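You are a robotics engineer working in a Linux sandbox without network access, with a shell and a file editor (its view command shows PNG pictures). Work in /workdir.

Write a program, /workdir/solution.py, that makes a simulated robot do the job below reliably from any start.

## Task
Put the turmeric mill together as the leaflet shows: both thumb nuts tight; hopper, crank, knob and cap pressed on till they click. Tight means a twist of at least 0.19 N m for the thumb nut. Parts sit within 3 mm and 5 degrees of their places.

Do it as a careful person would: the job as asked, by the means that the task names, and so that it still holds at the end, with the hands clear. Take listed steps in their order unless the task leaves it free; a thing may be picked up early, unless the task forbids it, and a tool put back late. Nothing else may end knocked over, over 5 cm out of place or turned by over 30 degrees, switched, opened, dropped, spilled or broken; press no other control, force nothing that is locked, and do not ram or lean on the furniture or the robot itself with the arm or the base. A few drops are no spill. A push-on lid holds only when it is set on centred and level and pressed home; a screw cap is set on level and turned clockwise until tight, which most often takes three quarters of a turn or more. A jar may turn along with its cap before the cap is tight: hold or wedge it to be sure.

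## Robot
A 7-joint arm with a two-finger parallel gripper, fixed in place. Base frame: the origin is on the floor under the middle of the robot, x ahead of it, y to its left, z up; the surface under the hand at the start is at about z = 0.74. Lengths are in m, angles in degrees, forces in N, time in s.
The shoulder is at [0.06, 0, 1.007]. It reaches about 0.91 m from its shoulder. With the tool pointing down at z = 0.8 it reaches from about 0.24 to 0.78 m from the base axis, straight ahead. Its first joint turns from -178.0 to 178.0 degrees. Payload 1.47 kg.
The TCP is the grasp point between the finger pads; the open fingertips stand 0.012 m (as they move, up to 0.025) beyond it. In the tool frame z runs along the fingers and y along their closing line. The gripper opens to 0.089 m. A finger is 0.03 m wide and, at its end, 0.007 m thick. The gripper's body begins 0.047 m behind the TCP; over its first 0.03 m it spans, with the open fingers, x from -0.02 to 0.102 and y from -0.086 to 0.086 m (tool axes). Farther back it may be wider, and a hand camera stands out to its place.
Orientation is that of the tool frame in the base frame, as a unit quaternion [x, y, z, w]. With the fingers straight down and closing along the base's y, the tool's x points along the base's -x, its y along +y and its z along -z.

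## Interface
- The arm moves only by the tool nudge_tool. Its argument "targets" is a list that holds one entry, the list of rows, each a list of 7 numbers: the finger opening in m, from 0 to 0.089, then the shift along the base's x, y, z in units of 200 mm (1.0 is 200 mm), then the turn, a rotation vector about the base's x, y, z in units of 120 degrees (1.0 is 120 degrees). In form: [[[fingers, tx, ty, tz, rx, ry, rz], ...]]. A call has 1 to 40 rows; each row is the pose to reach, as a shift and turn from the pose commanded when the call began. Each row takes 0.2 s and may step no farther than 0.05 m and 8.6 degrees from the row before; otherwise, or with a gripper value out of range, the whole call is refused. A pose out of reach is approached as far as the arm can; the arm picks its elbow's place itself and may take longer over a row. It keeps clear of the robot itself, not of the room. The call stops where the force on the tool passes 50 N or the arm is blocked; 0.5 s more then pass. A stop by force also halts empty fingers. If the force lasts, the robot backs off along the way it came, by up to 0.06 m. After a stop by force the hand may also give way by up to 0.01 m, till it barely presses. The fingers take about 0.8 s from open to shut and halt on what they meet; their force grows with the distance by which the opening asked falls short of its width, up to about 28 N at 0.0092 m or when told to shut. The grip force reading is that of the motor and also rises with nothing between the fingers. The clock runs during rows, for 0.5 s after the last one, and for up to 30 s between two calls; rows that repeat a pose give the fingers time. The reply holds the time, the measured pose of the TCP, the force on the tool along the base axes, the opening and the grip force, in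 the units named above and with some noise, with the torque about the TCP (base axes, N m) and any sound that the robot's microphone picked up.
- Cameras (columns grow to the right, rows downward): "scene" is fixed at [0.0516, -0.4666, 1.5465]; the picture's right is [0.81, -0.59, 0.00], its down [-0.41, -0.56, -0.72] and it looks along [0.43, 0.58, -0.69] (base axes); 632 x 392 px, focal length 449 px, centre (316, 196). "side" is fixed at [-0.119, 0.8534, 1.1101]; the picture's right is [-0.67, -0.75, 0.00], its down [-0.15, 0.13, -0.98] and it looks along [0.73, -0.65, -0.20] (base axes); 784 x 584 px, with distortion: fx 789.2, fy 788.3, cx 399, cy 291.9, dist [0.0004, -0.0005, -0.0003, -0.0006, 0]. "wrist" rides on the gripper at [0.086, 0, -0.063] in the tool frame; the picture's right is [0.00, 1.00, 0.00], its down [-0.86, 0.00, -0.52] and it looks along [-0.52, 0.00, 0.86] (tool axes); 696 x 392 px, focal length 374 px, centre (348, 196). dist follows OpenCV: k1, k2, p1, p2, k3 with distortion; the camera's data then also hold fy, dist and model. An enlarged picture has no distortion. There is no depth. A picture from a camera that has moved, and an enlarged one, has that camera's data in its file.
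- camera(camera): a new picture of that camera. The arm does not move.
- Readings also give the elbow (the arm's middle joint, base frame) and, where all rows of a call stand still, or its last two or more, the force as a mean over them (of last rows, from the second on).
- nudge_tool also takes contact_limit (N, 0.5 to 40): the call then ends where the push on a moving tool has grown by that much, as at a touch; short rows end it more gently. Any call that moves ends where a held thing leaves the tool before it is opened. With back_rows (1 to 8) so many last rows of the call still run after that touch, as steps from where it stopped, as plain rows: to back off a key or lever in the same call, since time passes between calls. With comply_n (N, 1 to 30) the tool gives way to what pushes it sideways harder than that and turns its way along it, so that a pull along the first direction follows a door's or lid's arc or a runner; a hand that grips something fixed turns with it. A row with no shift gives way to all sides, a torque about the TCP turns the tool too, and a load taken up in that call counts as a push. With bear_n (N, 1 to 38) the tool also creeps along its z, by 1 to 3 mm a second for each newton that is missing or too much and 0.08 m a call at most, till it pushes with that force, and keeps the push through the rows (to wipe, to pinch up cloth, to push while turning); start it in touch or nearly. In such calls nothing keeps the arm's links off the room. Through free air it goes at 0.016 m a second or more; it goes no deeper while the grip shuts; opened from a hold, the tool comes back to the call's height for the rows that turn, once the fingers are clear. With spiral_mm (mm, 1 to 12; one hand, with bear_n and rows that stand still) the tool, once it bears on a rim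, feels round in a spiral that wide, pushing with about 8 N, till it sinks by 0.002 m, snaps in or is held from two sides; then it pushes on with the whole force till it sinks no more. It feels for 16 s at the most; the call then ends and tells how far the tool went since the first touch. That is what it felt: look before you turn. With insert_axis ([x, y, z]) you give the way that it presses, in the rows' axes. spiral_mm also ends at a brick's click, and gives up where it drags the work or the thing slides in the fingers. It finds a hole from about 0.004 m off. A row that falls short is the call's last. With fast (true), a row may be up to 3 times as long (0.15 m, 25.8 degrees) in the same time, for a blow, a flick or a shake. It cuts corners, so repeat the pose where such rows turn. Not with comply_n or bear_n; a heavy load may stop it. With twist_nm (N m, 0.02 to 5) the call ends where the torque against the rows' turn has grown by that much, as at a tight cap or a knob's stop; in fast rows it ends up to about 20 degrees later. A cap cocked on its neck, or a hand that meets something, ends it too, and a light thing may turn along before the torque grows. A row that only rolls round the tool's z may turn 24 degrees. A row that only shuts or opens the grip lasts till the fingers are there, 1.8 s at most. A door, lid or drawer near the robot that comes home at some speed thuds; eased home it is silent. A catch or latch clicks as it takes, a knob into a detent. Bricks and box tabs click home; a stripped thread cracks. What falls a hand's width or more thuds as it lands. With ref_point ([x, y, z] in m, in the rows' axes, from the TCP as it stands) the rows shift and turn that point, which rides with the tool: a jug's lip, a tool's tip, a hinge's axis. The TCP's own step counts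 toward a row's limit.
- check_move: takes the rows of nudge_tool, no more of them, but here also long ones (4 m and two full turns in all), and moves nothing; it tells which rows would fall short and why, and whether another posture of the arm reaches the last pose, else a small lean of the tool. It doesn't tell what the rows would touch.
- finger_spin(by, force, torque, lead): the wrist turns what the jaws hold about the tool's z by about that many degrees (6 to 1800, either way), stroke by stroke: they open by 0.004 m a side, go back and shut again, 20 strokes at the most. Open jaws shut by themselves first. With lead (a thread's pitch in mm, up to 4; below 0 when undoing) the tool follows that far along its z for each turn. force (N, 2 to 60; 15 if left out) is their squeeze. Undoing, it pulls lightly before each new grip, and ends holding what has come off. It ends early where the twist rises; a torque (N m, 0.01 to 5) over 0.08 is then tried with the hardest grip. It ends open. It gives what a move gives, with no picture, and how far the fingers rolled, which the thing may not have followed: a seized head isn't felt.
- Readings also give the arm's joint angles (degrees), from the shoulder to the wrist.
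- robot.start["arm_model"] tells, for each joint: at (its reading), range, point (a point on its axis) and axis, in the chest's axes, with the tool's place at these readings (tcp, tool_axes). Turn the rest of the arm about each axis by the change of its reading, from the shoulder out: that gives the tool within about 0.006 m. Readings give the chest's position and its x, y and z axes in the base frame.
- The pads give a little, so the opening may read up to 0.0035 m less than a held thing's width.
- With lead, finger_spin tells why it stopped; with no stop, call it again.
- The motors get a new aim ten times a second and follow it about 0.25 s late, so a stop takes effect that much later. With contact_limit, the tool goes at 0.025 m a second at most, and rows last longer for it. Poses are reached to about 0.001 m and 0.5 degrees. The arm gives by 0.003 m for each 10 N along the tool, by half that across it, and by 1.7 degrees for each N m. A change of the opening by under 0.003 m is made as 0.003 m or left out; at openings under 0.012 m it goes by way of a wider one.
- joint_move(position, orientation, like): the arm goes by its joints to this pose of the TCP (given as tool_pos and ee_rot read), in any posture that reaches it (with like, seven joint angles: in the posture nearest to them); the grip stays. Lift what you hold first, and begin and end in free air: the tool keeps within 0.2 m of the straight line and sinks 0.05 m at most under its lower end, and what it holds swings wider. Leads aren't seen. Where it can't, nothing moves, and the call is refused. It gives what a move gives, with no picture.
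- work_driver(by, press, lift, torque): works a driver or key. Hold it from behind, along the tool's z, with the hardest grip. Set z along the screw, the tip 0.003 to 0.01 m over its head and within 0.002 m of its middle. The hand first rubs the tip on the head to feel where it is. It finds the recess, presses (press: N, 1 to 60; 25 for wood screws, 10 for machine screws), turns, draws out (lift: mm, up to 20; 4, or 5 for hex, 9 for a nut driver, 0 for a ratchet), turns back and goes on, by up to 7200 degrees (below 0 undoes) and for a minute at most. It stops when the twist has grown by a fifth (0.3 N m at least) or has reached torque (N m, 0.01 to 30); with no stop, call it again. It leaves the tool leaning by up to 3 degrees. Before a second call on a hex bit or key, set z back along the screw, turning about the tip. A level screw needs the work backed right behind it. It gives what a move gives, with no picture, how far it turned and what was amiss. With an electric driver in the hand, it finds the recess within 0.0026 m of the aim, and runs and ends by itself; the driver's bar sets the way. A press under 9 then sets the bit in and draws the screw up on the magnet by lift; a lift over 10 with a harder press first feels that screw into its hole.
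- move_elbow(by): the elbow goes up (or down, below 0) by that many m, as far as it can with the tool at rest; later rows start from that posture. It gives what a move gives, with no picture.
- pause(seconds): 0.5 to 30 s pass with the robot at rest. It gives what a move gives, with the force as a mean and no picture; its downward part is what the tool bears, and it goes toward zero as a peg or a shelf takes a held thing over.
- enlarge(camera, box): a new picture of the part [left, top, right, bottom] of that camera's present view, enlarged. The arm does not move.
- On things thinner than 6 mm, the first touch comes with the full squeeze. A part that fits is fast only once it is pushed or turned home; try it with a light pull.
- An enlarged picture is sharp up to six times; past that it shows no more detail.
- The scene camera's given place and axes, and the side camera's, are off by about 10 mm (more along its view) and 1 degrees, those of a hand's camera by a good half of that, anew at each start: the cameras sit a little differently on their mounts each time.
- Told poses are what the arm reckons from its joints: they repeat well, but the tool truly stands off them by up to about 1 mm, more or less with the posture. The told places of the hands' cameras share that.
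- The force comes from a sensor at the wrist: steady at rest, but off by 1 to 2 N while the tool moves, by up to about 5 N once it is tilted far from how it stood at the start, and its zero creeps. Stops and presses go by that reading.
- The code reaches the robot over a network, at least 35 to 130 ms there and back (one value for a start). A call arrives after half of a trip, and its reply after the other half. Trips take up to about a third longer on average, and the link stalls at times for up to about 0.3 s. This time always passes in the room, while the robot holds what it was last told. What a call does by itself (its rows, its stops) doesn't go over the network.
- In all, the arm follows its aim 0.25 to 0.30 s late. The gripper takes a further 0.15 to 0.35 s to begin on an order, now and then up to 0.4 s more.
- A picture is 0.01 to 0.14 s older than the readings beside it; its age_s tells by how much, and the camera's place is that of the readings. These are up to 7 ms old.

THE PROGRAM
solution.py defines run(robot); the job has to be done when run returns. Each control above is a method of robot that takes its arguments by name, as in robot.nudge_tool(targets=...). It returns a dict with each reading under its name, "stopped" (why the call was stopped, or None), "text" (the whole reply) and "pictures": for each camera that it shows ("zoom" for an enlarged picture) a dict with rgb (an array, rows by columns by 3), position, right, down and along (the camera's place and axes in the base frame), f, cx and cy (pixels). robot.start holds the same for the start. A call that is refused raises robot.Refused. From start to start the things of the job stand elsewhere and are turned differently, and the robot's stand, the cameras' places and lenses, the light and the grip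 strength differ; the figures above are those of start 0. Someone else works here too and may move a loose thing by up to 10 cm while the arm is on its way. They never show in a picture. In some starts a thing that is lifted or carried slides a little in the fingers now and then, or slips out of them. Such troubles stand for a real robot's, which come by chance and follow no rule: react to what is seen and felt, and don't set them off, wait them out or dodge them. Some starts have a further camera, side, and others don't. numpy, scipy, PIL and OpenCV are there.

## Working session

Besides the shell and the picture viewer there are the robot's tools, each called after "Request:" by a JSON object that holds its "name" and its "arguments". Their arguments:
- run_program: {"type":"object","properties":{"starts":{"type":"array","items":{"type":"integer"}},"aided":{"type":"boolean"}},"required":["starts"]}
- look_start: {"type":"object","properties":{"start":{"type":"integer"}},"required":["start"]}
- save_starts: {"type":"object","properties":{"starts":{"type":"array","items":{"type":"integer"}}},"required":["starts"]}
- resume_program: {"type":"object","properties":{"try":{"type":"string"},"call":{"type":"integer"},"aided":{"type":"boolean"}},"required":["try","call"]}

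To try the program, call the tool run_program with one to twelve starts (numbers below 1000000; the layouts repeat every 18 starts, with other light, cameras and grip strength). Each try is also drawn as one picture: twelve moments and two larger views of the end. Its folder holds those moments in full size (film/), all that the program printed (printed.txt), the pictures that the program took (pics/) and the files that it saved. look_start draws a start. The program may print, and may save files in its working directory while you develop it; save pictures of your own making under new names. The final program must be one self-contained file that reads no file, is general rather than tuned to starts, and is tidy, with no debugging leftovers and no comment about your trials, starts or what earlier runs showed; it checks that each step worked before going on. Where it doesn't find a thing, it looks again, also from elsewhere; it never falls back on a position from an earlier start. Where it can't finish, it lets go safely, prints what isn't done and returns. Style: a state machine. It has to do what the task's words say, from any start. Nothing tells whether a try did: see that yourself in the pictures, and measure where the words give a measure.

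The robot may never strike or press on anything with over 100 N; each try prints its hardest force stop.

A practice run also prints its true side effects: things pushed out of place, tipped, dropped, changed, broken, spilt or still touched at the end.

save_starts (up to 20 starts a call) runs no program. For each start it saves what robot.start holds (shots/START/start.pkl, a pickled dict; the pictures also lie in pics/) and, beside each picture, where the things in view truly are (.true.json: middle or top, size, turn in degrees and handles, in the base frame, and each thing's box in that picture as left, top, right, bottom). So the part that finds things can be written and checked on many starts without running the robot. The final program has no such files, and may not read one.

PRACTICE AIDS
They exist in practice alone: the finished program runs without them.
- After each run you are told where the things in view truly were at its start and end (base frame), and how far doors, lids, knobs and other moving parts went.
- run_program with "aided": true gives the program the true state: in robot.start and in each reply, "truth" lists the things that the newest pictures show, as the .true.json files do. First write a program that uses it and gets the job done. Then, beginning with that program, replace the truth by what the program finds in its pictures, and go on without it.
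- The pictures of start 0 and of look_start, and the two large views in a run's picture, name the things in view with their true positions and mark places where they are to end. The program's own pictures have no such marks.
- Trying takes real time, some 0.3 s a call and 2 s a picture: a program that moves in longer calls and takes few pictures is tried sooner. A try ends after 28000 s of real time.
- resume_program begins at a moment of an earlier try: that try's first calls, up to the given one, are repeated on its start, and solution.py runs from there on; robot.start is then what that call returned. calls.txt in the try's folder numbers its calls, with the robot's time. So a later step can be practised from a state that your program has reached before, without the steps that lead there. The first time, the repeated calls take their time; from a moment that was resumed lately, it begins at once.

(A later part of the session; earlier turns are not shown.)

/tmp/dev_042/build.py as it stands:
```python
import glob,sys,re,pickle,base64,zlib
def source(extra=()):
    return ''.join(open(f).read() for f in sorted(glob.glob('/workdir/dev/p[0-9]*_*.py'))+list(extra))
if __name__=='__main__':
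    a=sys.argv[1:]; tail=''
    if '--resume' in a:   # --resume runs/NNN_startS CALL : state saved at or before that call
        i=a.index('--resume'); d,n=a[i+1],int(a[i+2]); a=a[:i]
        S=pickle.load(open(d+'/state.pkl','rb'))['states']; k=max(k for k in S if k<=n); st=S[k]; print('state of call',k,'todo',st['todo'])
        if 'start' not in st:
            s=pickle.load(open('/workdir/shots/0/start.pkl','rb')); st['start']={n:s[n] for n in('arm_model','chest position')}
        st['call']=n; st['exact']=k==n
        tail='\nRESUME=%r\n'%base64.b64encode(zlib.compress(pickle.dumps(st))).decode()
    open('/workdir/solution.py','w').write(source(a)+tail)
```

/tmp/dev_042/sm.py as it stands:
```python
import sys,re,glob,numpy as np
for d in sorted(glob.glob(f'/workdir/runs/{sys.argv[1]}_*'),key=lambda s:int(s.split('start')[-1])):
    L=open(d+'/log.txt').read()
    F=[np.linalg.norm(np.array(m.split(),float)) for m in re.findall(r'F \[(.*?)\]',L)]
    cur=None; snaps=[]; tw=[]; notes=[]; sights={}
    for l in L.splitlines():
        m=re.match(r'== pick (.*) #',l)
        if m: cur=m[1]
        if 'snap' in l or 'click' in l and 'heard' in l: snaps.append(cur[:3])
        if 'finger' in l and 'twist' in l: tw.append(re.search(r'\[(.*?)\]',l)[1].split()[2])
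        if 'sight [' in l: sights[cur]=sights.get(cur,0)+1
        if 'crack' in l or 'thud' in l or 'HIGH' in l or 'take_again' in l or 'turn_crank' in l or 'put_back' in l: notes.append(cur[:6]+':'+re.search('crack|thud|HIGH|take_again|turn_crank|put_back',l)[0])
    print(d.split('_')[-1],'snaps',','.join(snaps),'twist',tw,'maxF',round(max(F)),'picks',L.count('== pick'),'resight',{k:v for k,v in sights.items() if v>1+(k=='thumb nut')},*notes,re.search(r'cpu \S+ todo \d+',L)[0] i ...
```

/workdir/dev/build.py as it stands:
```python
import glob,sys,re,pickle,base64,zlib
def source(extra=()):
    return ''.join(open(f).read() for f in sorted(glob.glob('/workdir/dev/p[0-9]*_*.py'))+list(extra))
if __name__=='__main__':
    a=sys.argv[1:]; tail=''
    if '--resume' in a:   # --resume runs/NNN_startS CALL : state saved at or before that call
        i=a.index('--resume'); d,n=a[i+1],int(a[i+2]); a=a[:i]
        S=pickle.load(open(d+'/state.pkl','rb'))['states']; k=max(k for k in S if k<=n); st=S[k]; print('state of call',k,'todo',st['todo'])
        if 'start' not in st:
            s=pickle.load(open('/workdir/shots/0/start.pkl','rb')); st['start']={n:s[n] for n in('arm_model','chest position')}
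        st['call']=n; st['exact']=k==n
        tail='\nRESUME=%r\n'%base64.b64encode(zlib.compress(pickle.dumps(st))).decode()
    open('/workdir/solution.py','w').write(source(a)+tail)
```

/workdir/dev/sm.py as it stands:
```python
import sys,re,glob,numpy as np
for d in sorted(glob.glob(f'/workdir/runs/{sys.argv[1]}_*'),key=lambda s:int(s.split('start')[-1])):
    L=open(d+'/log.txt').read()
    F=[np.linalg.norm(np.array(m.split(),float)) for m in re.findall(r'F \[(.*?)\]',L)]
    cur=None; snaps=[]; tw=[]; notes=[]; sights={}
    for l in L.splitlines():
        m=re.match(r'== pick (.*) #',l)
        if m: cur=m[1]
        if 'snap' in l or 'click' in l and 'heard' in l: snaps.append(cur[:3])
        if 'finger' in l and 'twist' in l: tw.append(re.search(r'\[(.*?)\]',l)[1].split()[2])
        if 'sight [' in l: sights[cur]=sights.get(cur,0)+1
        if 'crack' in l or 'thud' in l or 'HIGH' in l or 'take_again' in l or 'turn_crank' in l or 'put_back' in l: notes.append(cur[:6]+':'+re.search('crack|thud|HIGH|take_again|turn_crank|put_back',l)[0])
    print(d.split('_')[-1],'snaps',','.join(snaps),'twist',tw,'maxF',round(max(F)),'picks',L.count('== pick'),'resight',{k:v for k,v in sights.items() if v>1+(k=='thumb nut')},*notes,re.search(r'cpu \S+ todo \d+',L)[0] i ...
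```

Request:
{"name": "run_program", "arguments": {"starts": [58,59,60,61,62,63,64,65,66,67,68,69]}}

```text
start 58: the program ran to its end; ended at 1239 s after 617 calls; force stops 0; side effects: none; picture: runs/046_start58/film.png
truly, at the start (base frame, m): catch scoop middle [0.717, 0.229, 0.757], turned 151.0 degrees; six-sided ring burr middle [0.607, 0.204, 0.757], turned 146.0 degrees; mill spindle middle [0.667, 0.39, 0.808], turned -85.0 degrees; brass spacer middle [0.462, 0.244, 0.746], turned -83.0 degrees; cone burr middle [0.451, 0.297, 0.753], turned -2.0 degrees; feed auger middle [0.624, -0.041, 0.75], turned -71.0 degrees; bearing bridge middle [0.851, -0.292, 0.745], turned -47.0 degrees; flanged bush middle [0.459, -0.15, 0.749], turned 167.0 degrees; fineness ring middle [0.644, -0.128, 0.745], turned 57.0 degrees; brass hopper middle [0.393, 0.158, 0.762], turned -131.0 degrees; thumb nut middle [0.727, 0.111, 0.747], turned 177.0 degrees; thumb nut middle [0.639, -0.339, 0.747], turned -21.0 degrees; mill crank middle [0.503, -0.072, 0.752], turned -90.0 degrees; crank knob middle [0.564, -0.036, 0.753], turned -161.0 degrees; red spindle cap middle [0.618, -0.197, 0.747], turned -65.0 degrees
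truly, at the end (base frame, m): catch scoop middle [0.598, 0.075, 0.767], turned -90.0 degrees; six-sided ring burr middle [0.618, 0.075, 0.819], turned 148.0 degrees; mill spindle middle [0.618, 0.074, 0.861], turned -25.0 degrees; brass spacer middle [0.618, 0.075, 0.814], turned -73.0 degrees; cone burr middle [0.618, 0.075, 0.833], turned 69.0 degrees; feed auger middle [0.618, 0.075, 0.857], turned 69.0 degrees; bearing bridge middle [0.619, 0.075, 0.879], turned 90.0 degrees; flanged bush middle [0.618, 0.074, 0.884], turned -90.0 degrees; fineness ring middle [0.618, 0.074, 0.898], turned 155.0 degrees; brass hopper middle [0.618, 0.075, 0.842], turned -71.0 degrees; thumb nut middle [0.618, 0.125, 0.891], turned -128.0 degrees; thumb nut middle [0.618, 0.025, 0.891], turned 80.0 degrees; mill crank middle [0.618, 0.042, 0.916], turned -90.0 degrees; crank knob middle [0.618, 0.007, 0.931], turned -122.0 degrees; red spindle cap middle [0.618, 0.074, 0.924], turned 40.0 degrees
! 266 auger the arm was stopped on its way (stopped in row 9: the held thing left 
! 499 bridge the arm was stopped on its way (stopped in row 11: the held thing left
The mill is put together.

start 59: the program ran to its end; ended at 1083 s after 526 calls; force stops 0; side effects: none; picture: runs/046_start59/film.png
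truly, at the start (base frame, m): catch scoop middle [0.556, 0.185, 0.757], turned 114.0 degrees; six-sided ring burr middle [0.435, 0.008, 0.757], turned 66.0 degrees; mill spindle middle [0.554, 0.32, 0.808], turned -78.0 degrees; brass spacer middle [0.694, 0.202, 0.746], turned -8.0 degrees; cone burr middle [0.705, 0.285, 0.753], turned 64.0 degrees; feed auger middle [0.702, 0.072, 0.75], turned 151.0 degrees; bearing bridge middle [0.498, -0.248, 0.745], turned 65.0 degrees; flanged bush middle [0.506, 0.061, 0.749], turned 40.0 degrees; fineness ring middle [0.625, -0.113, 0.745], turned -65.0 degrees; brass hopper middle [0.767, -0.393, 0.762], turned -8.0 degrees; thumb nut middle [0.697, 0.15, 0.747], turned 142.0 degrees; thumb nut middle [0.709, -0.006, 0.747], turned -170.0 degrees; mill crank middle [0.773, -0.003, 0.752], turned 84.0 degrees; crank knob middle [0.642, -0.347, 0.753], turned -106.0 degrees; red spindle cap middle [0.691, -0.257, 0.747], turned 122.0 degrees
truly, at the end (base frame, m): catch scoop middle [0.598, 0.025, 0.767], turned -90.0 degrees; six-sided ring burr middle [0.618, 0.025, 0.819], turned 150.0 degrees; mill spindle middle [0.618, 0.025, 0.861], turned -18.0 degrees; brass spacer middle [0.618, 0.025, 0.814], turned 13.0 degrees; cone burr middle [0.618, 0.025, 0.833], turned 99.0 degrees; feed auger middle [0.618, 0.025, 0.857], turned -117.0 degrees; bearing bridge middle [0.618, 0.025, 0.879], turned -90.0 degrees; flanged bush middle [0.618, 0.025, 0.884], turned 91.0 degrees; fineness ring middle [0.619, 0.025, 0.898], turned 35.0 degrees; brass hopper middle [0.618, 0.025, 0.842], turned 129.0 degrees; thumb nut middle [0.618, -0.025, 0.891], turned 79.0 degrees; thumb nut middle [0.618, 0.075, 0.891], turned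 -88.0 degrees; mill crank middle [0.618, -0.007, 0.916], turned -91.0 degrees; crank knob middle [0.618, -0.042, 0.931], turned -180.0 degrees; red spindle cap middle [0.619, 0.024, 0.924], turned -134.0 degrees
The mill is put together.

start 60: the program ran to its end; ended at 1060 s after 501 calls; force stops 0; side effects: none; picture: runs/046_start60/film.png
truly, at the start (base frame, m): catch scoop middle [0.456, 0.073, 0.757], turned 59.0 degrees; six-sided ring burr middle [0.629, 0.327, 0.757], turned -42.0 degrees; mill spindle middle [0.644, 0.194, 0.808], turned -97.0 degrees; brass spacer middle [0.703, 0.277, 0.746], turned -159.0 degrees; cone burr middle [0.574, 0.432, 0.753], turned -135.0 degrees; feed auger middle [0.728, 0.164, 0.75], turned -99.0 degrees; bearing bridge middle [0.517, -0.065, 0.745], turned -81.0 degrees; flanged bush middle [0.707, -0.147, 0.749], turned -80.0 degrees; fineness ring middle [0.683, -0.437, 0.745], turned -76.0 degrees; brass hopper middle [0.881, -0.098, 0.762], turned -23.0 degrees; thumb nut middle [0.769, -0.238, 0.747], turned 152.0 degrees; thumb nut middle [0.893, -0.223, 0.747], turned 53.0 degrees; mill crank middle [0.633, -0.145, 0.752], turned 81.0 degrees; crank knob middle [0.71, -0.32, 0.753], turned -29.0 degrees; red spindle cap middle [0.429, -0.164, 0.747], turned -123.0 degrees
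truly, at the end (base frame, m): catch scoop middle [0.647, 0.025, 0.767], turned -90.0 degrees; six-sided ring burr middle [0.668, 0.025, 0.819], turned -29.0 degrees; mill spindle middle [0.668, 0.025, 0.861], turned -22.0 degrees; brass spacer middle [0.668, 0.025, 0.814], turned -105.0 degrees; cone burr middle [0.668, 0.025, 0.833], turned -89.0 degrees; feed auger middle [0.668, 0.025, 0.857], turned -64.0 degrees; bearing bridge middle [0.668, 0.025, 0.879], turned 90.0 degrees; flanged bush middle [0.668, 0.025, 0.884], turned 24.0 degrees; fineness ring middle [0.668, 0.025, 0.898], turned 44.0 degrees; brass hopper middle [0.668, 0.025, 0.842], turned 97.0 degrees; thumb nut middle [0.668, 0.075, 0.891], turned -125.0 degrees; thumb nut middle [0.668, -0.025, 0.891], turned -87.0 degrees; mill crank middle [0.668, -0.007, 0.916], turned -91.0 degrees; crank knob middle [0.667, -0.042, 0.931], turned -179.0 degrees; red spindle cap middle [0.668, 0.024, 0.924], turned -4.0 degrees; spindle holder middle [0.644, 0.194, 0.755], turned -97.0 degrees
The mill is put together.

start 61: the program ran to its end; ended at 984 s after 461 calls; force stops 0; side effects: none; picture: runs/046_start61/film.png
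truly, at the start (base frame, m): catch scoop middle [0.445, 0.01, 0.757], turned 115.0 degrees; six-sided ring burr middle [0.606, -0.061, 0.757], turned 78.0 degrees; mill spindle middle [0.572, 0.381, 0.808], turned -72.0 degrees; brass spacer middle [0.31, 0.258, 0.746], turned 126.0 degrees; cone burr middle [0.465, 0.298, 0.753], turned -156.0 degrees; feed auger middle [0.595, 0.554, 0.75], turned 166.0 degrees; bearing bridge middle [0.671, 0.242, 0.745], turned 96.0 degrees; flanged bush middle [0.712, -0.231, 0.749], turned 87.0 degrees; fineness ring middle [0.568, -0.252, 0.745], turned -66.0 degrees; brass hopper middle [0.556, -0.163, 0.762], turned 111.0 degrees; thumb nut middle [0.415, 0.228, 0.747], turned -5.0 degrees; thumb nut middle [0.544, -0.312, 0.747], turned 5.0 degrees; mill crank middle [0.437, -0.333, 0.752], turned -55.0 degrees; crank knob middle [0.42, -0.092, 0.753], turned -47.0 degrees; red spindle cap middle [0.887, -0.127, 0.747], turned 109.0 degrees; spindle holder middle [0.572, 0.381, 0.755], turned -72.0 degrees
truly, at the end (base frame, m): catch scoop middle [0.598, 0.074, 0.767], turned -90.0 degrees; six-sided ring burr middle [0.618, 0.075, 0.819], turned 90.0 degrees; mill spindle middle [0.618, 0.074, 0.861], turned -14.0 degrees; brass spacer middle [0.618, 0.075, 0.814], turned 158.0 degrees; cone burr middle [0.618, 0.075, 0.833], turned -101.0 degrees; feed auger middle [0.618, 0.074, 0.857], turned -154.0 degrees; bearing bridge middle [0.618, 0.075, 0.879], turned 90.0 degrees; flanged bush middle [0.618, 0.074, 0.884], turned -176.0 degrees; fineness ring middle [0.618, 0.074, 0.898], turned 46.0 degrees; brass hopper middle [0.618, 0.075, 0.842], turned -145.0 degrees; thumb nut middle [0.618, 0.125, 0.891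], turned 32.0 degrees; thumb nut middle [0.618, 0.025, 0.891], turned 146.0 degrees; mill crank middle [0.618, 0.042, 0.916], turned -91.0 degrees; crank knob middle [0.617, 0.007, 0.931], turned 45.0 degrees; red spindle cap middle [0.619, 0.074, 0.924], turned -163.0 degrees
The mill is put together.

start 62: the program ran to its end; ended at 1025 s after 472 calls; force stops 0; side effects: none; picture: runs/046_start62/film.png
truly, at the start (base frame, m): catch scoop middle [0.493, 0.455, 0.757], turned -28.0 degrees; six-sided ring burr middle [0.693, 0.475, 0.757], turned 171.0 degrees; mill spindle middle [0.527, 0.319, 0.808], turned -121.0 degrees; brass spacer middle [0.438, 0.327, 0.746], turned 101.0 degrees; cone burr middle [0.481, 0.136, 0.753], turned -134.0 degrees; feed auger middle [0.378, 0.206, 0.75], turned 58.0 degrees; bearing bridge middle [0.354, -0.281, 0.745], turned -133.0 degrees; flanged bush middle [0.525, -0.257, 0.749], turned -84.0 degrees; fineness ring middle [0.496, -0.009, 0.745], turned -175.0 degrees; brass hopper middle [0.698, -0.184, 0.762], turned -169.0 degrees; thumb nut middle [0.643, -0.072, 0.747], turned -172.0 degrees; thumb nut middle [0.705, 0.147, 0.747], turned 124.0 degrees; mill crank middle [0.457, 0.072, 0.752], turned 14.0 degrees; crank knob middle [0.376, -0.089, 0.753], turned 61.0 degrees; red spindle cap middle [0.517, -0.108, 0.747], turned -161.0 degrees
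truly, at the end (base frame, m): catch scoop middle [0.598, 0.076, 0.767], turned -90.0 degrees; six-sided ring burr middle [0.618, 0.075, 0.819], turned -150.0 degrees; mill spindle middle [0.618, 0.075, 0.861], turned -64.0 degrees; brass spacer middle [0.618, 0.075, 0.814], turned -153.0 degrees; cone burr middle [0.618, 0.075, 0.833], turned -76.0 degrees; feed auger middle [0.618, 0.075, 0.857], turned 112.0 degrees; bearing bridge middle [0.618, 0.076, 0.879], turned -90.0 degrees; flanged bush middle [0.618, 0.075, 0.884], turned 41.0 degrees; fineness ring middle [0.618, 0.075, 0.898], turned -62.0 degrees; brass hopper middle [0.618, 0.075, 0.842], turned -66.0 degrees; thumb nut middle [0.618, 0.125, 0.891], turned -101.0 degrees; thumb nut middle [0.618, 0.025, 0.891], turned 135.0 degrees; mill crank middle [0.618, 0.043, 0.916], turned -90.0 degrees; crank knob middle [0.618, 0.008, 0.931], turned -166.0 degrees; red spindle cap middle [0.618, 0.074, 0.924], turned -57.0 degrees; spindle holder middle [0.527, 0.319, 0.755], turned -121.0 degrees
The mill is put together.

start 63: the program ran to its end; ended at 1126 s after 565 calls; force stops 0; side effects: none; picture: runs/046_start63/film.png
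truly, at the start (base frame, m): catch scoop middle [0.531, 0.39, 0.757], turned 42.0 degrees; six-sided ring burr middle [0.579, 0.568, 0.757], turned 111.0 degrees; mill spindle middle [0.691, 0.378, 0.808], turned -63.0 degrees; brass spacer middle [0.494, 0.296, 0.746], turned 11.0 degrees; cone burr middle [0.486, 0.209, 0.753], turned 86.0 degrees; feed auger middle [0.67, 0.172, 0.75], turned 172.0 degrees; bearing bridge middle [0.759, -0.136, 0.745], turned -100.0 degrees; flanged bush middle [0.554, -0.127, 0.749], turned 70.0 degrees; fineness ring middle [0.391, 0.073, 0.745], turned 73.0 degrees; brass hopper middle [0.724, -0.323, 0.762], turned -177.0 degrees; thumb nut middle [0.707, 0.093, 0.747], turned -123.0 degrees; thumb nut middle [0.657, -0.147, 0.747], turned 94.0 degrees; mill crank middle [0.484, 0.109, 0.752], turned 137.0 degrees; crank knob middle [0.599, -0.348, 0.753], turned -11.0 degrees; red spindle cap middle [0.575, -0.277, 0.747], turned 39.0 degrees
truly, at the end (base frame, m): catch scoop middle [0.598, 0.075, 0.767], turned -90.0 degrees; six-sided ring burr middle [0.618, 0.075, 0.819], turned 150.0 degrees; mill spindle middle [0.619, 0.075, 0.861], turned -4.0 degrees; brass spacer middle [0.618, 0.075, 0.814], turned 52.0 degrees; cone burr middle [0.618, 0.075, 0.833], turned 156.0 degrees; feed auger middle [0.618, 0.075, 0.857], turned -145.0 degrees; bearing bridge middle [0.618, 0.075, 0.879], turned 90.0 degrees; flanged bush middle [0.619, 0.075, 0.884], turned -180.0 degrees; fineness ring middle [0.619, 0.074, 0.898], turned 154.0 degrees; brass hopper middle [0.618, 0.075, 0.842], turned -60.0 degrees; thumb nut middle [0.618, 0.025, 0.891], turned -147.0 degrees; thumb nut middle [0.618, 0.125, 0.891], turned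 -179.0 degrees; mill crank middle [0.618, 0.043, 0.916], turned -91.0 degrees; crank knob middle [0.618, 0.008, 0.931], turned -180.0 degrees; red spindle cap middle [0.619, 0.074, 0.924], turned 158.0 degrees
! 634 thumb nut the arm was stopped on its way (stopped in row 5: the held thing left 
The mill is put together.

start 64: the program ran to its end; ended at 1096 s after 528 calls; force stops 0; side effects: none; picture: runs/046_start64/film.png
truly, at the start (base frame, m): catch scoop middle [0.554, 0.329, 0.757], turned 78.0 degrees; six-sided ring burr middle [0.436, 0.009, 0.757], turned 116.0 degrees; mill spindle middle [0.589, 0.109, 0.808], turned -82.0 degrees; brass spacer middle [0.529, 0.179, 0.746], turned 2.0 degrees; cone burr middle [0.683, 0.124, 0.753], turned 117.0 degrees; feed auger middle [0.664, 0.202, 0.75], turned 67.0 degrees; bearing bridge middle [0.4, -0.411, 0.745], turned 103.0 degrees; flanged bush middle [0.71, -0.168, 0.749], turned -165.0 degrees; fineness ring middle [0.511, -0.263, 0.745], turned -166.0 degrees; brass hopper middle [0.64, -0.446, 0.762], turned -155.0 degrees; thumb nut middle [0.794, -0.27, 0.747], turned -30.0 degrees; thumb nut middle [0.796, -0.073, 0.747], turned -128.0 degrees; mill crank middle [0.415, -0.138, 0.752], turned 81.0 degrees; crank knob middle [0.561, -0.153, 0.753], turned -5.0 degrees; red spindle cap middle [0.728, 0.015, 0.747], turned 5.0 degrees; lemon scent wick middle [0.538, -0.55, 0.758], turned -90.0 degrees
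truly, at the end (base frame, m): catch scoop middle [0.598, -0.025, 0.767], turned -90.0 degrees; six-sided ring burr middle [0.618, -0.025, 0.819], turned 91.0 degrees; mill spindle middle [0.618, -0.025, 0.861], turned 169.0 degrees; brass spacer middle [0.618, -0.025, 0.814], turned -77.0 degrees; cone burr middle [0.618, -0.025, 0.833], turned 24.0 degrees; feed auger middle [0.618, -0.025, 0.857], turned -36.0 degrees; bearing bridge middle [0.618, -0.025, 0.879], turned 90.0 degrees; flanged bush middle [0.618, -0.025, 0.884], turned 123.0 degrees; fineness ring middle [0.618, -0.025, 0.898], turned 138.0 degrees; brass hopper middle [0.618, -0.025, 0.842], turned 161.0 degrees; thumb nut middle [0.618, -0.075, 0.891], turned -153.0 degrees; thumb nut middle [0.618, 0.025, 0.891], turned -78.0 degrees; mill crank middle [0.618, -0.057, 0.916], turned -90.0 degrees; crank knob middle [0.618, -0.092, 0.931], turned -164.0 degrees; red spindle cap middle [0.618, -0.026, 0.924], turned -115.0 degrees; spindle holder middle [0.589, 0.109, 0.755], turned -82.0 degrees
! 829 crank the arm was stopped on its way (stopped in row 8: the held thing left 
The mill is put together.

start 65: the program ran to its end; ended at 1178 s after 581 calls; force stops 0; side effects: none; picture: runs/046_start65/film.png
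truly, at the start (base frame, m): catch scoop middle [0.537, 0.351, 0.757], turned -49.0 degrees; six-sided ring burr middle [0.371, 0.237, 0.757], turned -47.0 degrees; mill spindle middle [0.671, 0.305, 0.808], turned -57.0 degrees; brass spacer middle [0.694, 0.465, 0.746], turned -133.0 degrees; cone burr middle [0.431, 0.252, 0.753], turned 117.0 degrees; feed auger middle [0.777, 0.181, 0.75], turned 109.0 degrees; bearing bridge middle [0.48, -0.238, 0.745], turned 153.0 degrees; flanged bush middle [0.445, -0.006, 0.749], turned 96.0 degrees; fineness ring middle [0.543, -0.367, 0.745], turned 61.0 degrees; brass hopper middle [0.655, -0.118, 0.762], turned 44.0 degrees; thumb nut middle [0.78, -0.18, 0.747], turned -119.0 degrees; thumb nut middle [0.514, -0.005, 0.747], turned -176.0 degrees; mill crank middle [0.478, 0.047, 0.752], turned -8.0 degrees; crank knob middle [0.492, -0.065, 0.753], turned -151.0 degrees; red spindle cap middle [0.67, -0.264, 0.747], turned 79.0 degrees
truly, at the end (base frame, m): catch scoop middle [0.598, 0.075, 0.767], turned -90.0 degrees; six-sided ring burr middle [0.618, 0.075, 0.819], turned -29.0 degrees; mill spindle middle [0.618, 0.074, 0.861], turned 3.0 degrees; brass spacer middle [0.618, 0.075, 0.814], turned -77.0 degrees; cone burr middle [0.618, 0.075, 0.833], turned 168.0 degrees; feed auger middle [0.618, 0.075, 0.857], turned 159.0 degrees; bearing bridge middle [0.619, 0.075, 0.879], turned -90.0 degrees; flanged bush middle [0.619, 0.074, 0.884], turned -69.0 degrees; fineness ring middle [0.619, 0.074, 0.898], turned -165.0 degrees; brass hopper middle [0.618, 0.075, 0.842], turned -116.0 degrees; thumb nut middle [0.618, 0.125, 0.891], turned -48.0 degrees; thumb nut middle [0.618, 0.025, 0.891],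 turned -26.0 degrees; mill crank middle [0.618, 0.042, 0.916], turned -91.0 degrees; crank knob middle [0.618, 0.008, 0.931], turned -123.0 degrees; red spindle cap middle [0.619, 0.074, 0.924], turned -162.0 degrees
! 78 ring burr the arm was stopped on its way (stopped in row 10: the held thing left
! 340 hopper the arm was stopped on its way (stopped in row 19: the held thing left
! 469 bush the arm was stopped on its way (stopped in row 22: the held thing left
The mill is put together.

start 66: the program ran to its end; ended at 1038 s after 490 calls; force stops 0; side effects: none; picture: runs/046_start66/film.png
truly, at the start (base frame, m): catch scoop middle [0.469, 0.484, 0.757], turned -49.0 degrees; six-sided ring burr middle [0.684, 0.387, 0.757], turned 37.0 degrees; mill spindle middle [0.687, 0.286, 0.808], turned -74.0 degrees; brass spacer middle [0.482, 0.34, 0.746], turned -81.0 degrees; cone burr middle [0.71, 0.131, 0.753], turned -74.0 degrees; feed auger middle [0.562, 0.447, 0.75], turned -42.0 degrees; bearing bridge middle [0.46, 0.074, 0.745], turned -42.0 degrees; flanged bush middle [0.537, -0.031, 0.749], turned 121.0 degrees; fineness ring middle [0.478, -0.136, 0.745], turned -23.0 degrees; brass hopper middle [0.766, 0.048, 0.762], turned -103.0 degrees; thumb nut middle [0.538, 0.233, 0.747], turned 66.0 degrees; thumb nut middle [0.555, -0.127, 0.747], turned 41.0 degrees; mill crank middle [0.674, -0.174, 0.752], turned 24.0 degrees; crank knob middle [0.785, -0.064, 0.753], turned -56.0 degrees; red spindle cap middle [0.759, -0.142, 0.747], turned 153.0 degrees
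truly, at the end (base frame, m): catch scoop middle [0.598, 0.125, 0.767], turned -90.0 degrees; six-sided ring burr middle [0.618, 0.125, 0.819], turned 91.0 degrees; mill spindle middle [0.618, 0.125, 0.861], turned -14.0 degrees; brass spacer middle [0.618, 0.125, 0.814], turned -24.0 degrees; cone burr middle [0.618, 0.125, 0.833], turned 45.0 degrees; feed auger middle [0.618, 0.125, 0.857], turned -8.0 degrees; bearing bridge middle [0.618, 0.124, 0.879], turned 90.0 degrees; flanged bush middle [0.618, 0.124, 0.884], turned -149.0 degrees; fineness ring middle [0.618, 0.124, 0.898], turned 83.0 degrees; brass hopper middle [0.618, 0.125, 0.842], turned -28.0 degrees; thumb nut middle [0.618, 0.175, 0.891], turned 102.0 degrees; thumb nut middle [0.618, 0.075, 0.891], turned 127.0 degrees; mill crank middle [0.618, 0.092, 0.916], turned -90.0 degrees; crank knob middle [0.618, 0.058, 0.931], turned 21.0 degrees; red spindle cap middle [0.618, 0.124, 0.924], turned -117.0 degrees; spindle holder middle [0.687, 0.286, 0.755], turned -74.0 degrees
The mill is put together.

start 67: the program ran to its end; ended at 1059 s after 505 calls; force stops 0; side effects: none; picture: runs/046_start67/film.png
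truly, at the start (base frame, m): catch scoop middle [0.585, 0.337, 0.757], turned -94.0 degrees; six-sided ring burr middle [0.437, 0.397, 0.757], turned 160.0 degrees; mill spindle middle [0.73, 0.274, 0.808], turned -85.0 degrees; brass spacer middle [0.652, 0.164, 0.746], turned -45.0 degrees; cone burr middle [0.699, 0.368, 0.753], turned 112.0 degrees; feed auger middle [0.565, 0.024, 0.75], turned 8.0 degrees; bearing bridge middle [0.634, -0.306, 0.745], turned 118.0 degrees; flanged bush middle [0.797, -0.015, 0.749], turned 155.0 degrees; fineness ring middle [0.847, -0.171, 0.745], turned -110.0 degrees; brass hopper middle [0.494, -0.098, 0.762], turned 15.0 degrees; thumb nut middle [0.784, 0.07, 0.747], turned 125.0 degrees; thumb nut middle [0.582, -0.099, 0.747], turned 48.0 degrees; mill crank middle [0.668, -0.127, 0.752], turned 78.0 degrees; crank knob middle [0.622, -0.426, 0.753], turned -10.0 degrees; red spindle cap middle [0.422, -0.218, 0.747], turned -74.0 degrees
truly, at the end (base frame, m): catch scoop middle [0.647, 0.024, 0.767], turned -90.0 degrees; six-sided ring burr middle [0.668, 0.025, 0.819], turned 151.0 degrees; mill spindle middle [0.668, 0.025, 0.861], turned -12.0 degrees; brass spacer middle [0.668, 0.025, 0.814], turned 8.0 degrees; cone burr middle [0.668, 0.025, 0.833], turned 165.0 degrees; feed auger middle [0.668, 0.025, 0.857], turned 82.0 degrees; bearing bridge middle [0.668, 0.025, 0.879], turned -90.0 degrees; flanged bush middle [0.668, 0.025, 0.884], turned -95.0 degrees; fineness ring middle [0.668, 0.025, 0.898], turned 0.0 degrees; brass hopper middle [0.668, 0.025, 0.842], turned 119.0 degrees; thumb nut middle [0.668, -0.025, 0.891], turned -17.0 degrees; thumb nut middle [0.668, 0.075, 0.891], turned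 130.0 degrees; mill crank middle [0.668, -0.007, 0.916], turned -90.0 degrees; crank knob middle [0.668, -0.042, 0.931], turned -1.0 degrees; red spindle cap middle [0.668, 0.024, 0.924], turned 45.0 degrees
The mill is put together.

start 68: the program ran to its end; ended at 979 s after 455 calls; force stops 0; side effects: none; picture: runs/046_start68/film.png
truly, at the start (base frame, m): catch scoop middle [0.49, 0.404, 0.757], turned -176.0 degrees; six-sided ring burr middle [0.451, 0.249, 0.757], turned -149.0 degrees; mill spindle middle [0.681, 0.439, 0.808], turned -84.0 degrees; brass spacer middle [0.595, 0.409, 0.746], turned 53.0 degrees; cone burr middle [0.715, 0.28, 0.753], turned 13.0 degrees; feed auger middle [0.53, 0.299, 0.75], turned 3.0 degrees; bearing bridge middle [0.721, -0.313, 0.745], turned 51.0 degrees; flanged bush middle [0.532, 0.072, 0.749], turned 12.0 degrees; fineness ring middle [0.464, -0.004, 0.745], turned 31.0 degrees; brass hopper middle [0.531, -0.161, 0.762], turned -52.0 degrees; thumb nut middle [0.723, 0.09, 0.747], turned -20.0 degrees; thumb nut middle [0.41, 0.099, 0.747], turned -69.0 degrees; mill crank middle [0.757, -0.032, 0.752], turned 84.0 degrees; crank knob middle [0.665, -0.038, 0.753], turned 91.0 degrees; red spindle cap middle [0.462, -0.282, 0.747], turned 153.0 degrees; lemon scent wick middle [0.538, -0.4, 0.758], turned -90.0 degrees
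truly, at the end (base frame, m): catch scoop middle [0.598, 0.125, 0.767], turned -90.0 degrees; six-sided ring burr middle [0.618, 0.125, 0.819], turned -150.0 degrees; mill spindle middle [0.618, 0.125, 0.861], turned -24.0 degrees; brass spacer middle [0.618, 0.125, 0.814], turned 109.0 degrees; cone burr middle [0.618, 0.125, 0.833], turned 71.0 degrees; feed auger middle [0.618, 0.125, 0.857], turned 72.0 degrees; bearing bridge middle [0.618, 0.125, 0.879], turned 90.0 degrees; flanged bush middle [0.618, 0.125, 0.884], turned -112.0 degrees; fineness ring middle [0.618, 0.125, 0.898], turned 122.0 degrees; brass hopper middle [0.618, 0.125, 0.842], turned 51.0 degrees; thumb nut middle [0.618, 0.175, 0.891], turned 67.0 degrees; thumb nut middle [0.618, 0.075, 0.891], turned -15.0 degrees; mill crank middle [0.618, 0.093, 0.916], turned -90.0 degrees; crank knob middle [0.618, 0.058, 0.931], turned -120.0 degrees; red spindle cap middle [0.618, 0.124, 0.924], turned -87.0 degrees
The mill is put together.

start 69: the program ran to its end; ended at 1000 s after 474 calls; force stops 0; side effects: none; picture: runs/046_start69/film.png
truly, at the start (base frame, m): catch scoop middle [0.679, 0.02, 0.757], turned 29.0 degrees; six-sided ring burr middle [0.649, 0.367, 0.757], turned -83.0 degrees; mill spindle middle [0.667, 0.482, 0.808], turned -115.0 degrees; brass spacer middle [0.542, 0.453, 0.746], turned 65.0 degrees; cone burr middle [0.72, 0.384, 0.753], turned 72.0 degrees; feed auger middle [0.49, 0.243, 0.75], turned -5.0 degrees; bearing bridge middle [0.498, 0.032, 0.745], turned -168.0 degrees; flanged bush middle [0.549, 0.109, 0.749], turned -80.0 degrees; fineness ring middle [0.574, -0.103, 0.745], turned -115.0 degrees; brass hopper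 middle [0.775, 0.231, 0.762], turned 89.0 degrees; thumb nut middle [0.566, 0.197, 0.747], turned 81.0 degrees; thumb nut middle [0.516, -0.244, 0.747], turned -87.0 degrees; mill crank middle [0.395, 0.159, 0.752], turned 140.0 degrees; crank knob middle [0.701, -0.15, 0.753], turned -82.0 degrees; red spindle cap middle [0.493, -0.131, 0.747], turned -170.0 degrees
truly, at the end (base frame, m): catch scoop middle [0.648, 0.175, 0.767], turned -90.0 degrees; six-sided ring burr middle [0.668, 0.175, 0.819], turned -30.0 degrees; mill spindle middle [0.668, 0.175, 0.861], turned -70.0 degrees; brass spacer middle [0.668, 0.175, 0.814], turned 127.0 degrees; cone burr middle [0.668, 0.175, 0.833], turned 127.0 degrees; feed auger middle [0.668, 0.175, 0.857], turned 53.0 degrees; bearing bridge middle [0.668, 0.175, 0.879], turned -90.0 degrees; flanged bush middle [0.669, 0.175, 0.884], turned -66.0 degrees; fineness ring middle [0.669, 0.175, 0.898], turned -11.0 degrees; brass hopper middle [0.668, 0.175, 0.842], turned 162.0 degrees; thumb nut middle [0.668, 0.225, 0.891], turned 100.0 degrees; thumb nut middle [0.668, 0.125, 0.891], turned 10.0 degrees; mill crank middle [0.668, 0.143, 0.916], turned -91.0 degrees; crank knob middle [0.668, 0.108, 0.931], turned 15.0 degrees; red spindle cap middle [0.669, 0.174, 0.924], turned -64.0 degrees
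The mill is put together.
```

```bash
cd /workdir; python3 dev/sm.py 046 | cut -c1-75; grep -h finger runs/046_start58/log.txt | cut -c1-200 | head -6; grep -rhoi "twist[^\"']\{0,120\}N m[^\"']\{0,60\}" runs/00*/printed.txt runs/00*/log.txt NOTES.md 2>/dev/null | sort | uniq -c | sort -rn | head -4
python3 dev/build.py && python3 -m py_compile solution.py && wc solution.py; grep -nE "open\(|pickle|truth|imwrite|log\(|TODO|start [0-9]|import " solution.py; python3 -m pyflakes solution.py 2>&1 | head -3; grep -n "print(" solution.py | cut -c1-140
```

```text
start58 snaps hop,cra,cap,kno twist ['143.4', '144.'] maxF 30 picks 23 resi
start59 snaps hop,cra,cap,kno twist ['144.4', '145.2'] maxF 29 picks 20 res
start60 snaps hop,cra,cap,kno twist ['144.7', '145.6'] maxF 29 picks 20 res
start61 snaps hop,cra,cap,kno twist ['144.6', '145.4'] maxF 26 picks 17 res
start62 snaps hop,cra,cap,kno twist ['146.2', '145.3'] maxF 30 picks 18 res
start63 snaps hop,cra,cap,kno twist ['144.5', '144.6'] maxF 30 picks 23 res
start64 snaps hop,cra,cap,kno twist ['145.5', '146.8'] maxF 20 picks 20 res
start65 snaps hop,cra,cap,kno twist ['145.6', '144.8'] maxF 26 picks 23 res
start66 snaps hop,cra,cap,kno twist ['147.1', '145.'] maxF 28 picks 19 resi
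start67 snaps hop,cra,cap,kno twist ['142.2', '142.7'] maxF 35 picks 18 res
start68 snaps hop,cra,cap,kno twist ['145.1', '143.9'] maxF 29 picks 16 res
start69 snaps hop,cra,cap,kno twist ['144.9', '145.1'] maxF 35 picks 17 res
   #385 finger t 664.0 [-50.   -0.4 146.8] F [0.3 0.3 0.9] w 37.2  {'fingers rolled': 1140.0}
   #386 finger t 728.4 [-50.1  -0.8 143.7] F [0.1 0.2 0.8] w 37.2  {'fingers rolled': 900.0}
   #387 finger t 753.8 [-50.4  -0.8 143.4] F [-0.1  0.3  0.8] w 36.4 the twist at the wrist rose to the torque asked for {'fingers rolled': 137.0}
   #408 finger t 845.9 [ 50.2  -0.6 146.7] F [-0.1  0.3  1.1] w 38.4  {'fingers rolled': 1150.0}
   #409 finger t 907.9 [ 50.2  -0.2 143.9] F [-0.2  0.5  1. ] w 38.4  {'fingers rolled': 900.0}
   #410 finger t 933.7 [ 50.1  -0.3 144. ] F [-0.1  0.3  0.8] w 37.2 the twist at the wrist rose to the torque asked for {'fingers rolled': 136.0}
  2440  14296 119614 solution.py
6:import contextlib
7:import copy
8:import itertools
9:import math
10:from collections import Counter
11:from dataclasses import dataclass
12:from functools import cached_property, lru_cache
14:import cv2
15:import numpy as np
16:from scipy.optimize import least_squares
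17:from scipy.spatial import cKDTree
18:from scipy.spatial.distance import cdist
19:from scipy.spatial.transform import Rotation
535:        self.tones = cv2.GaussianBlur(np.log(self.rgb.astype(np.float32) + 20), (0, 0), 0.8)
702:# A hue is the pair log(red / green), log(blue / green), less the table's: its angle, spread and least size.
708:    return cv2.GaussianBlur(np.log(view.rgb.astype(np.float32) + 8), (0, 0), 0.8)
python3.13: No module named pyflakes
2347:        print(f"Not seen in its place at the end: {', '.join(amiss)}." if amiss else "The mill is put together.")
2433:            print(f"The hand could not be cleared: {trouble}.")
2435:        print(f"Stopped: {self.trouble}. Not done: {', '.join(left)}.")
```

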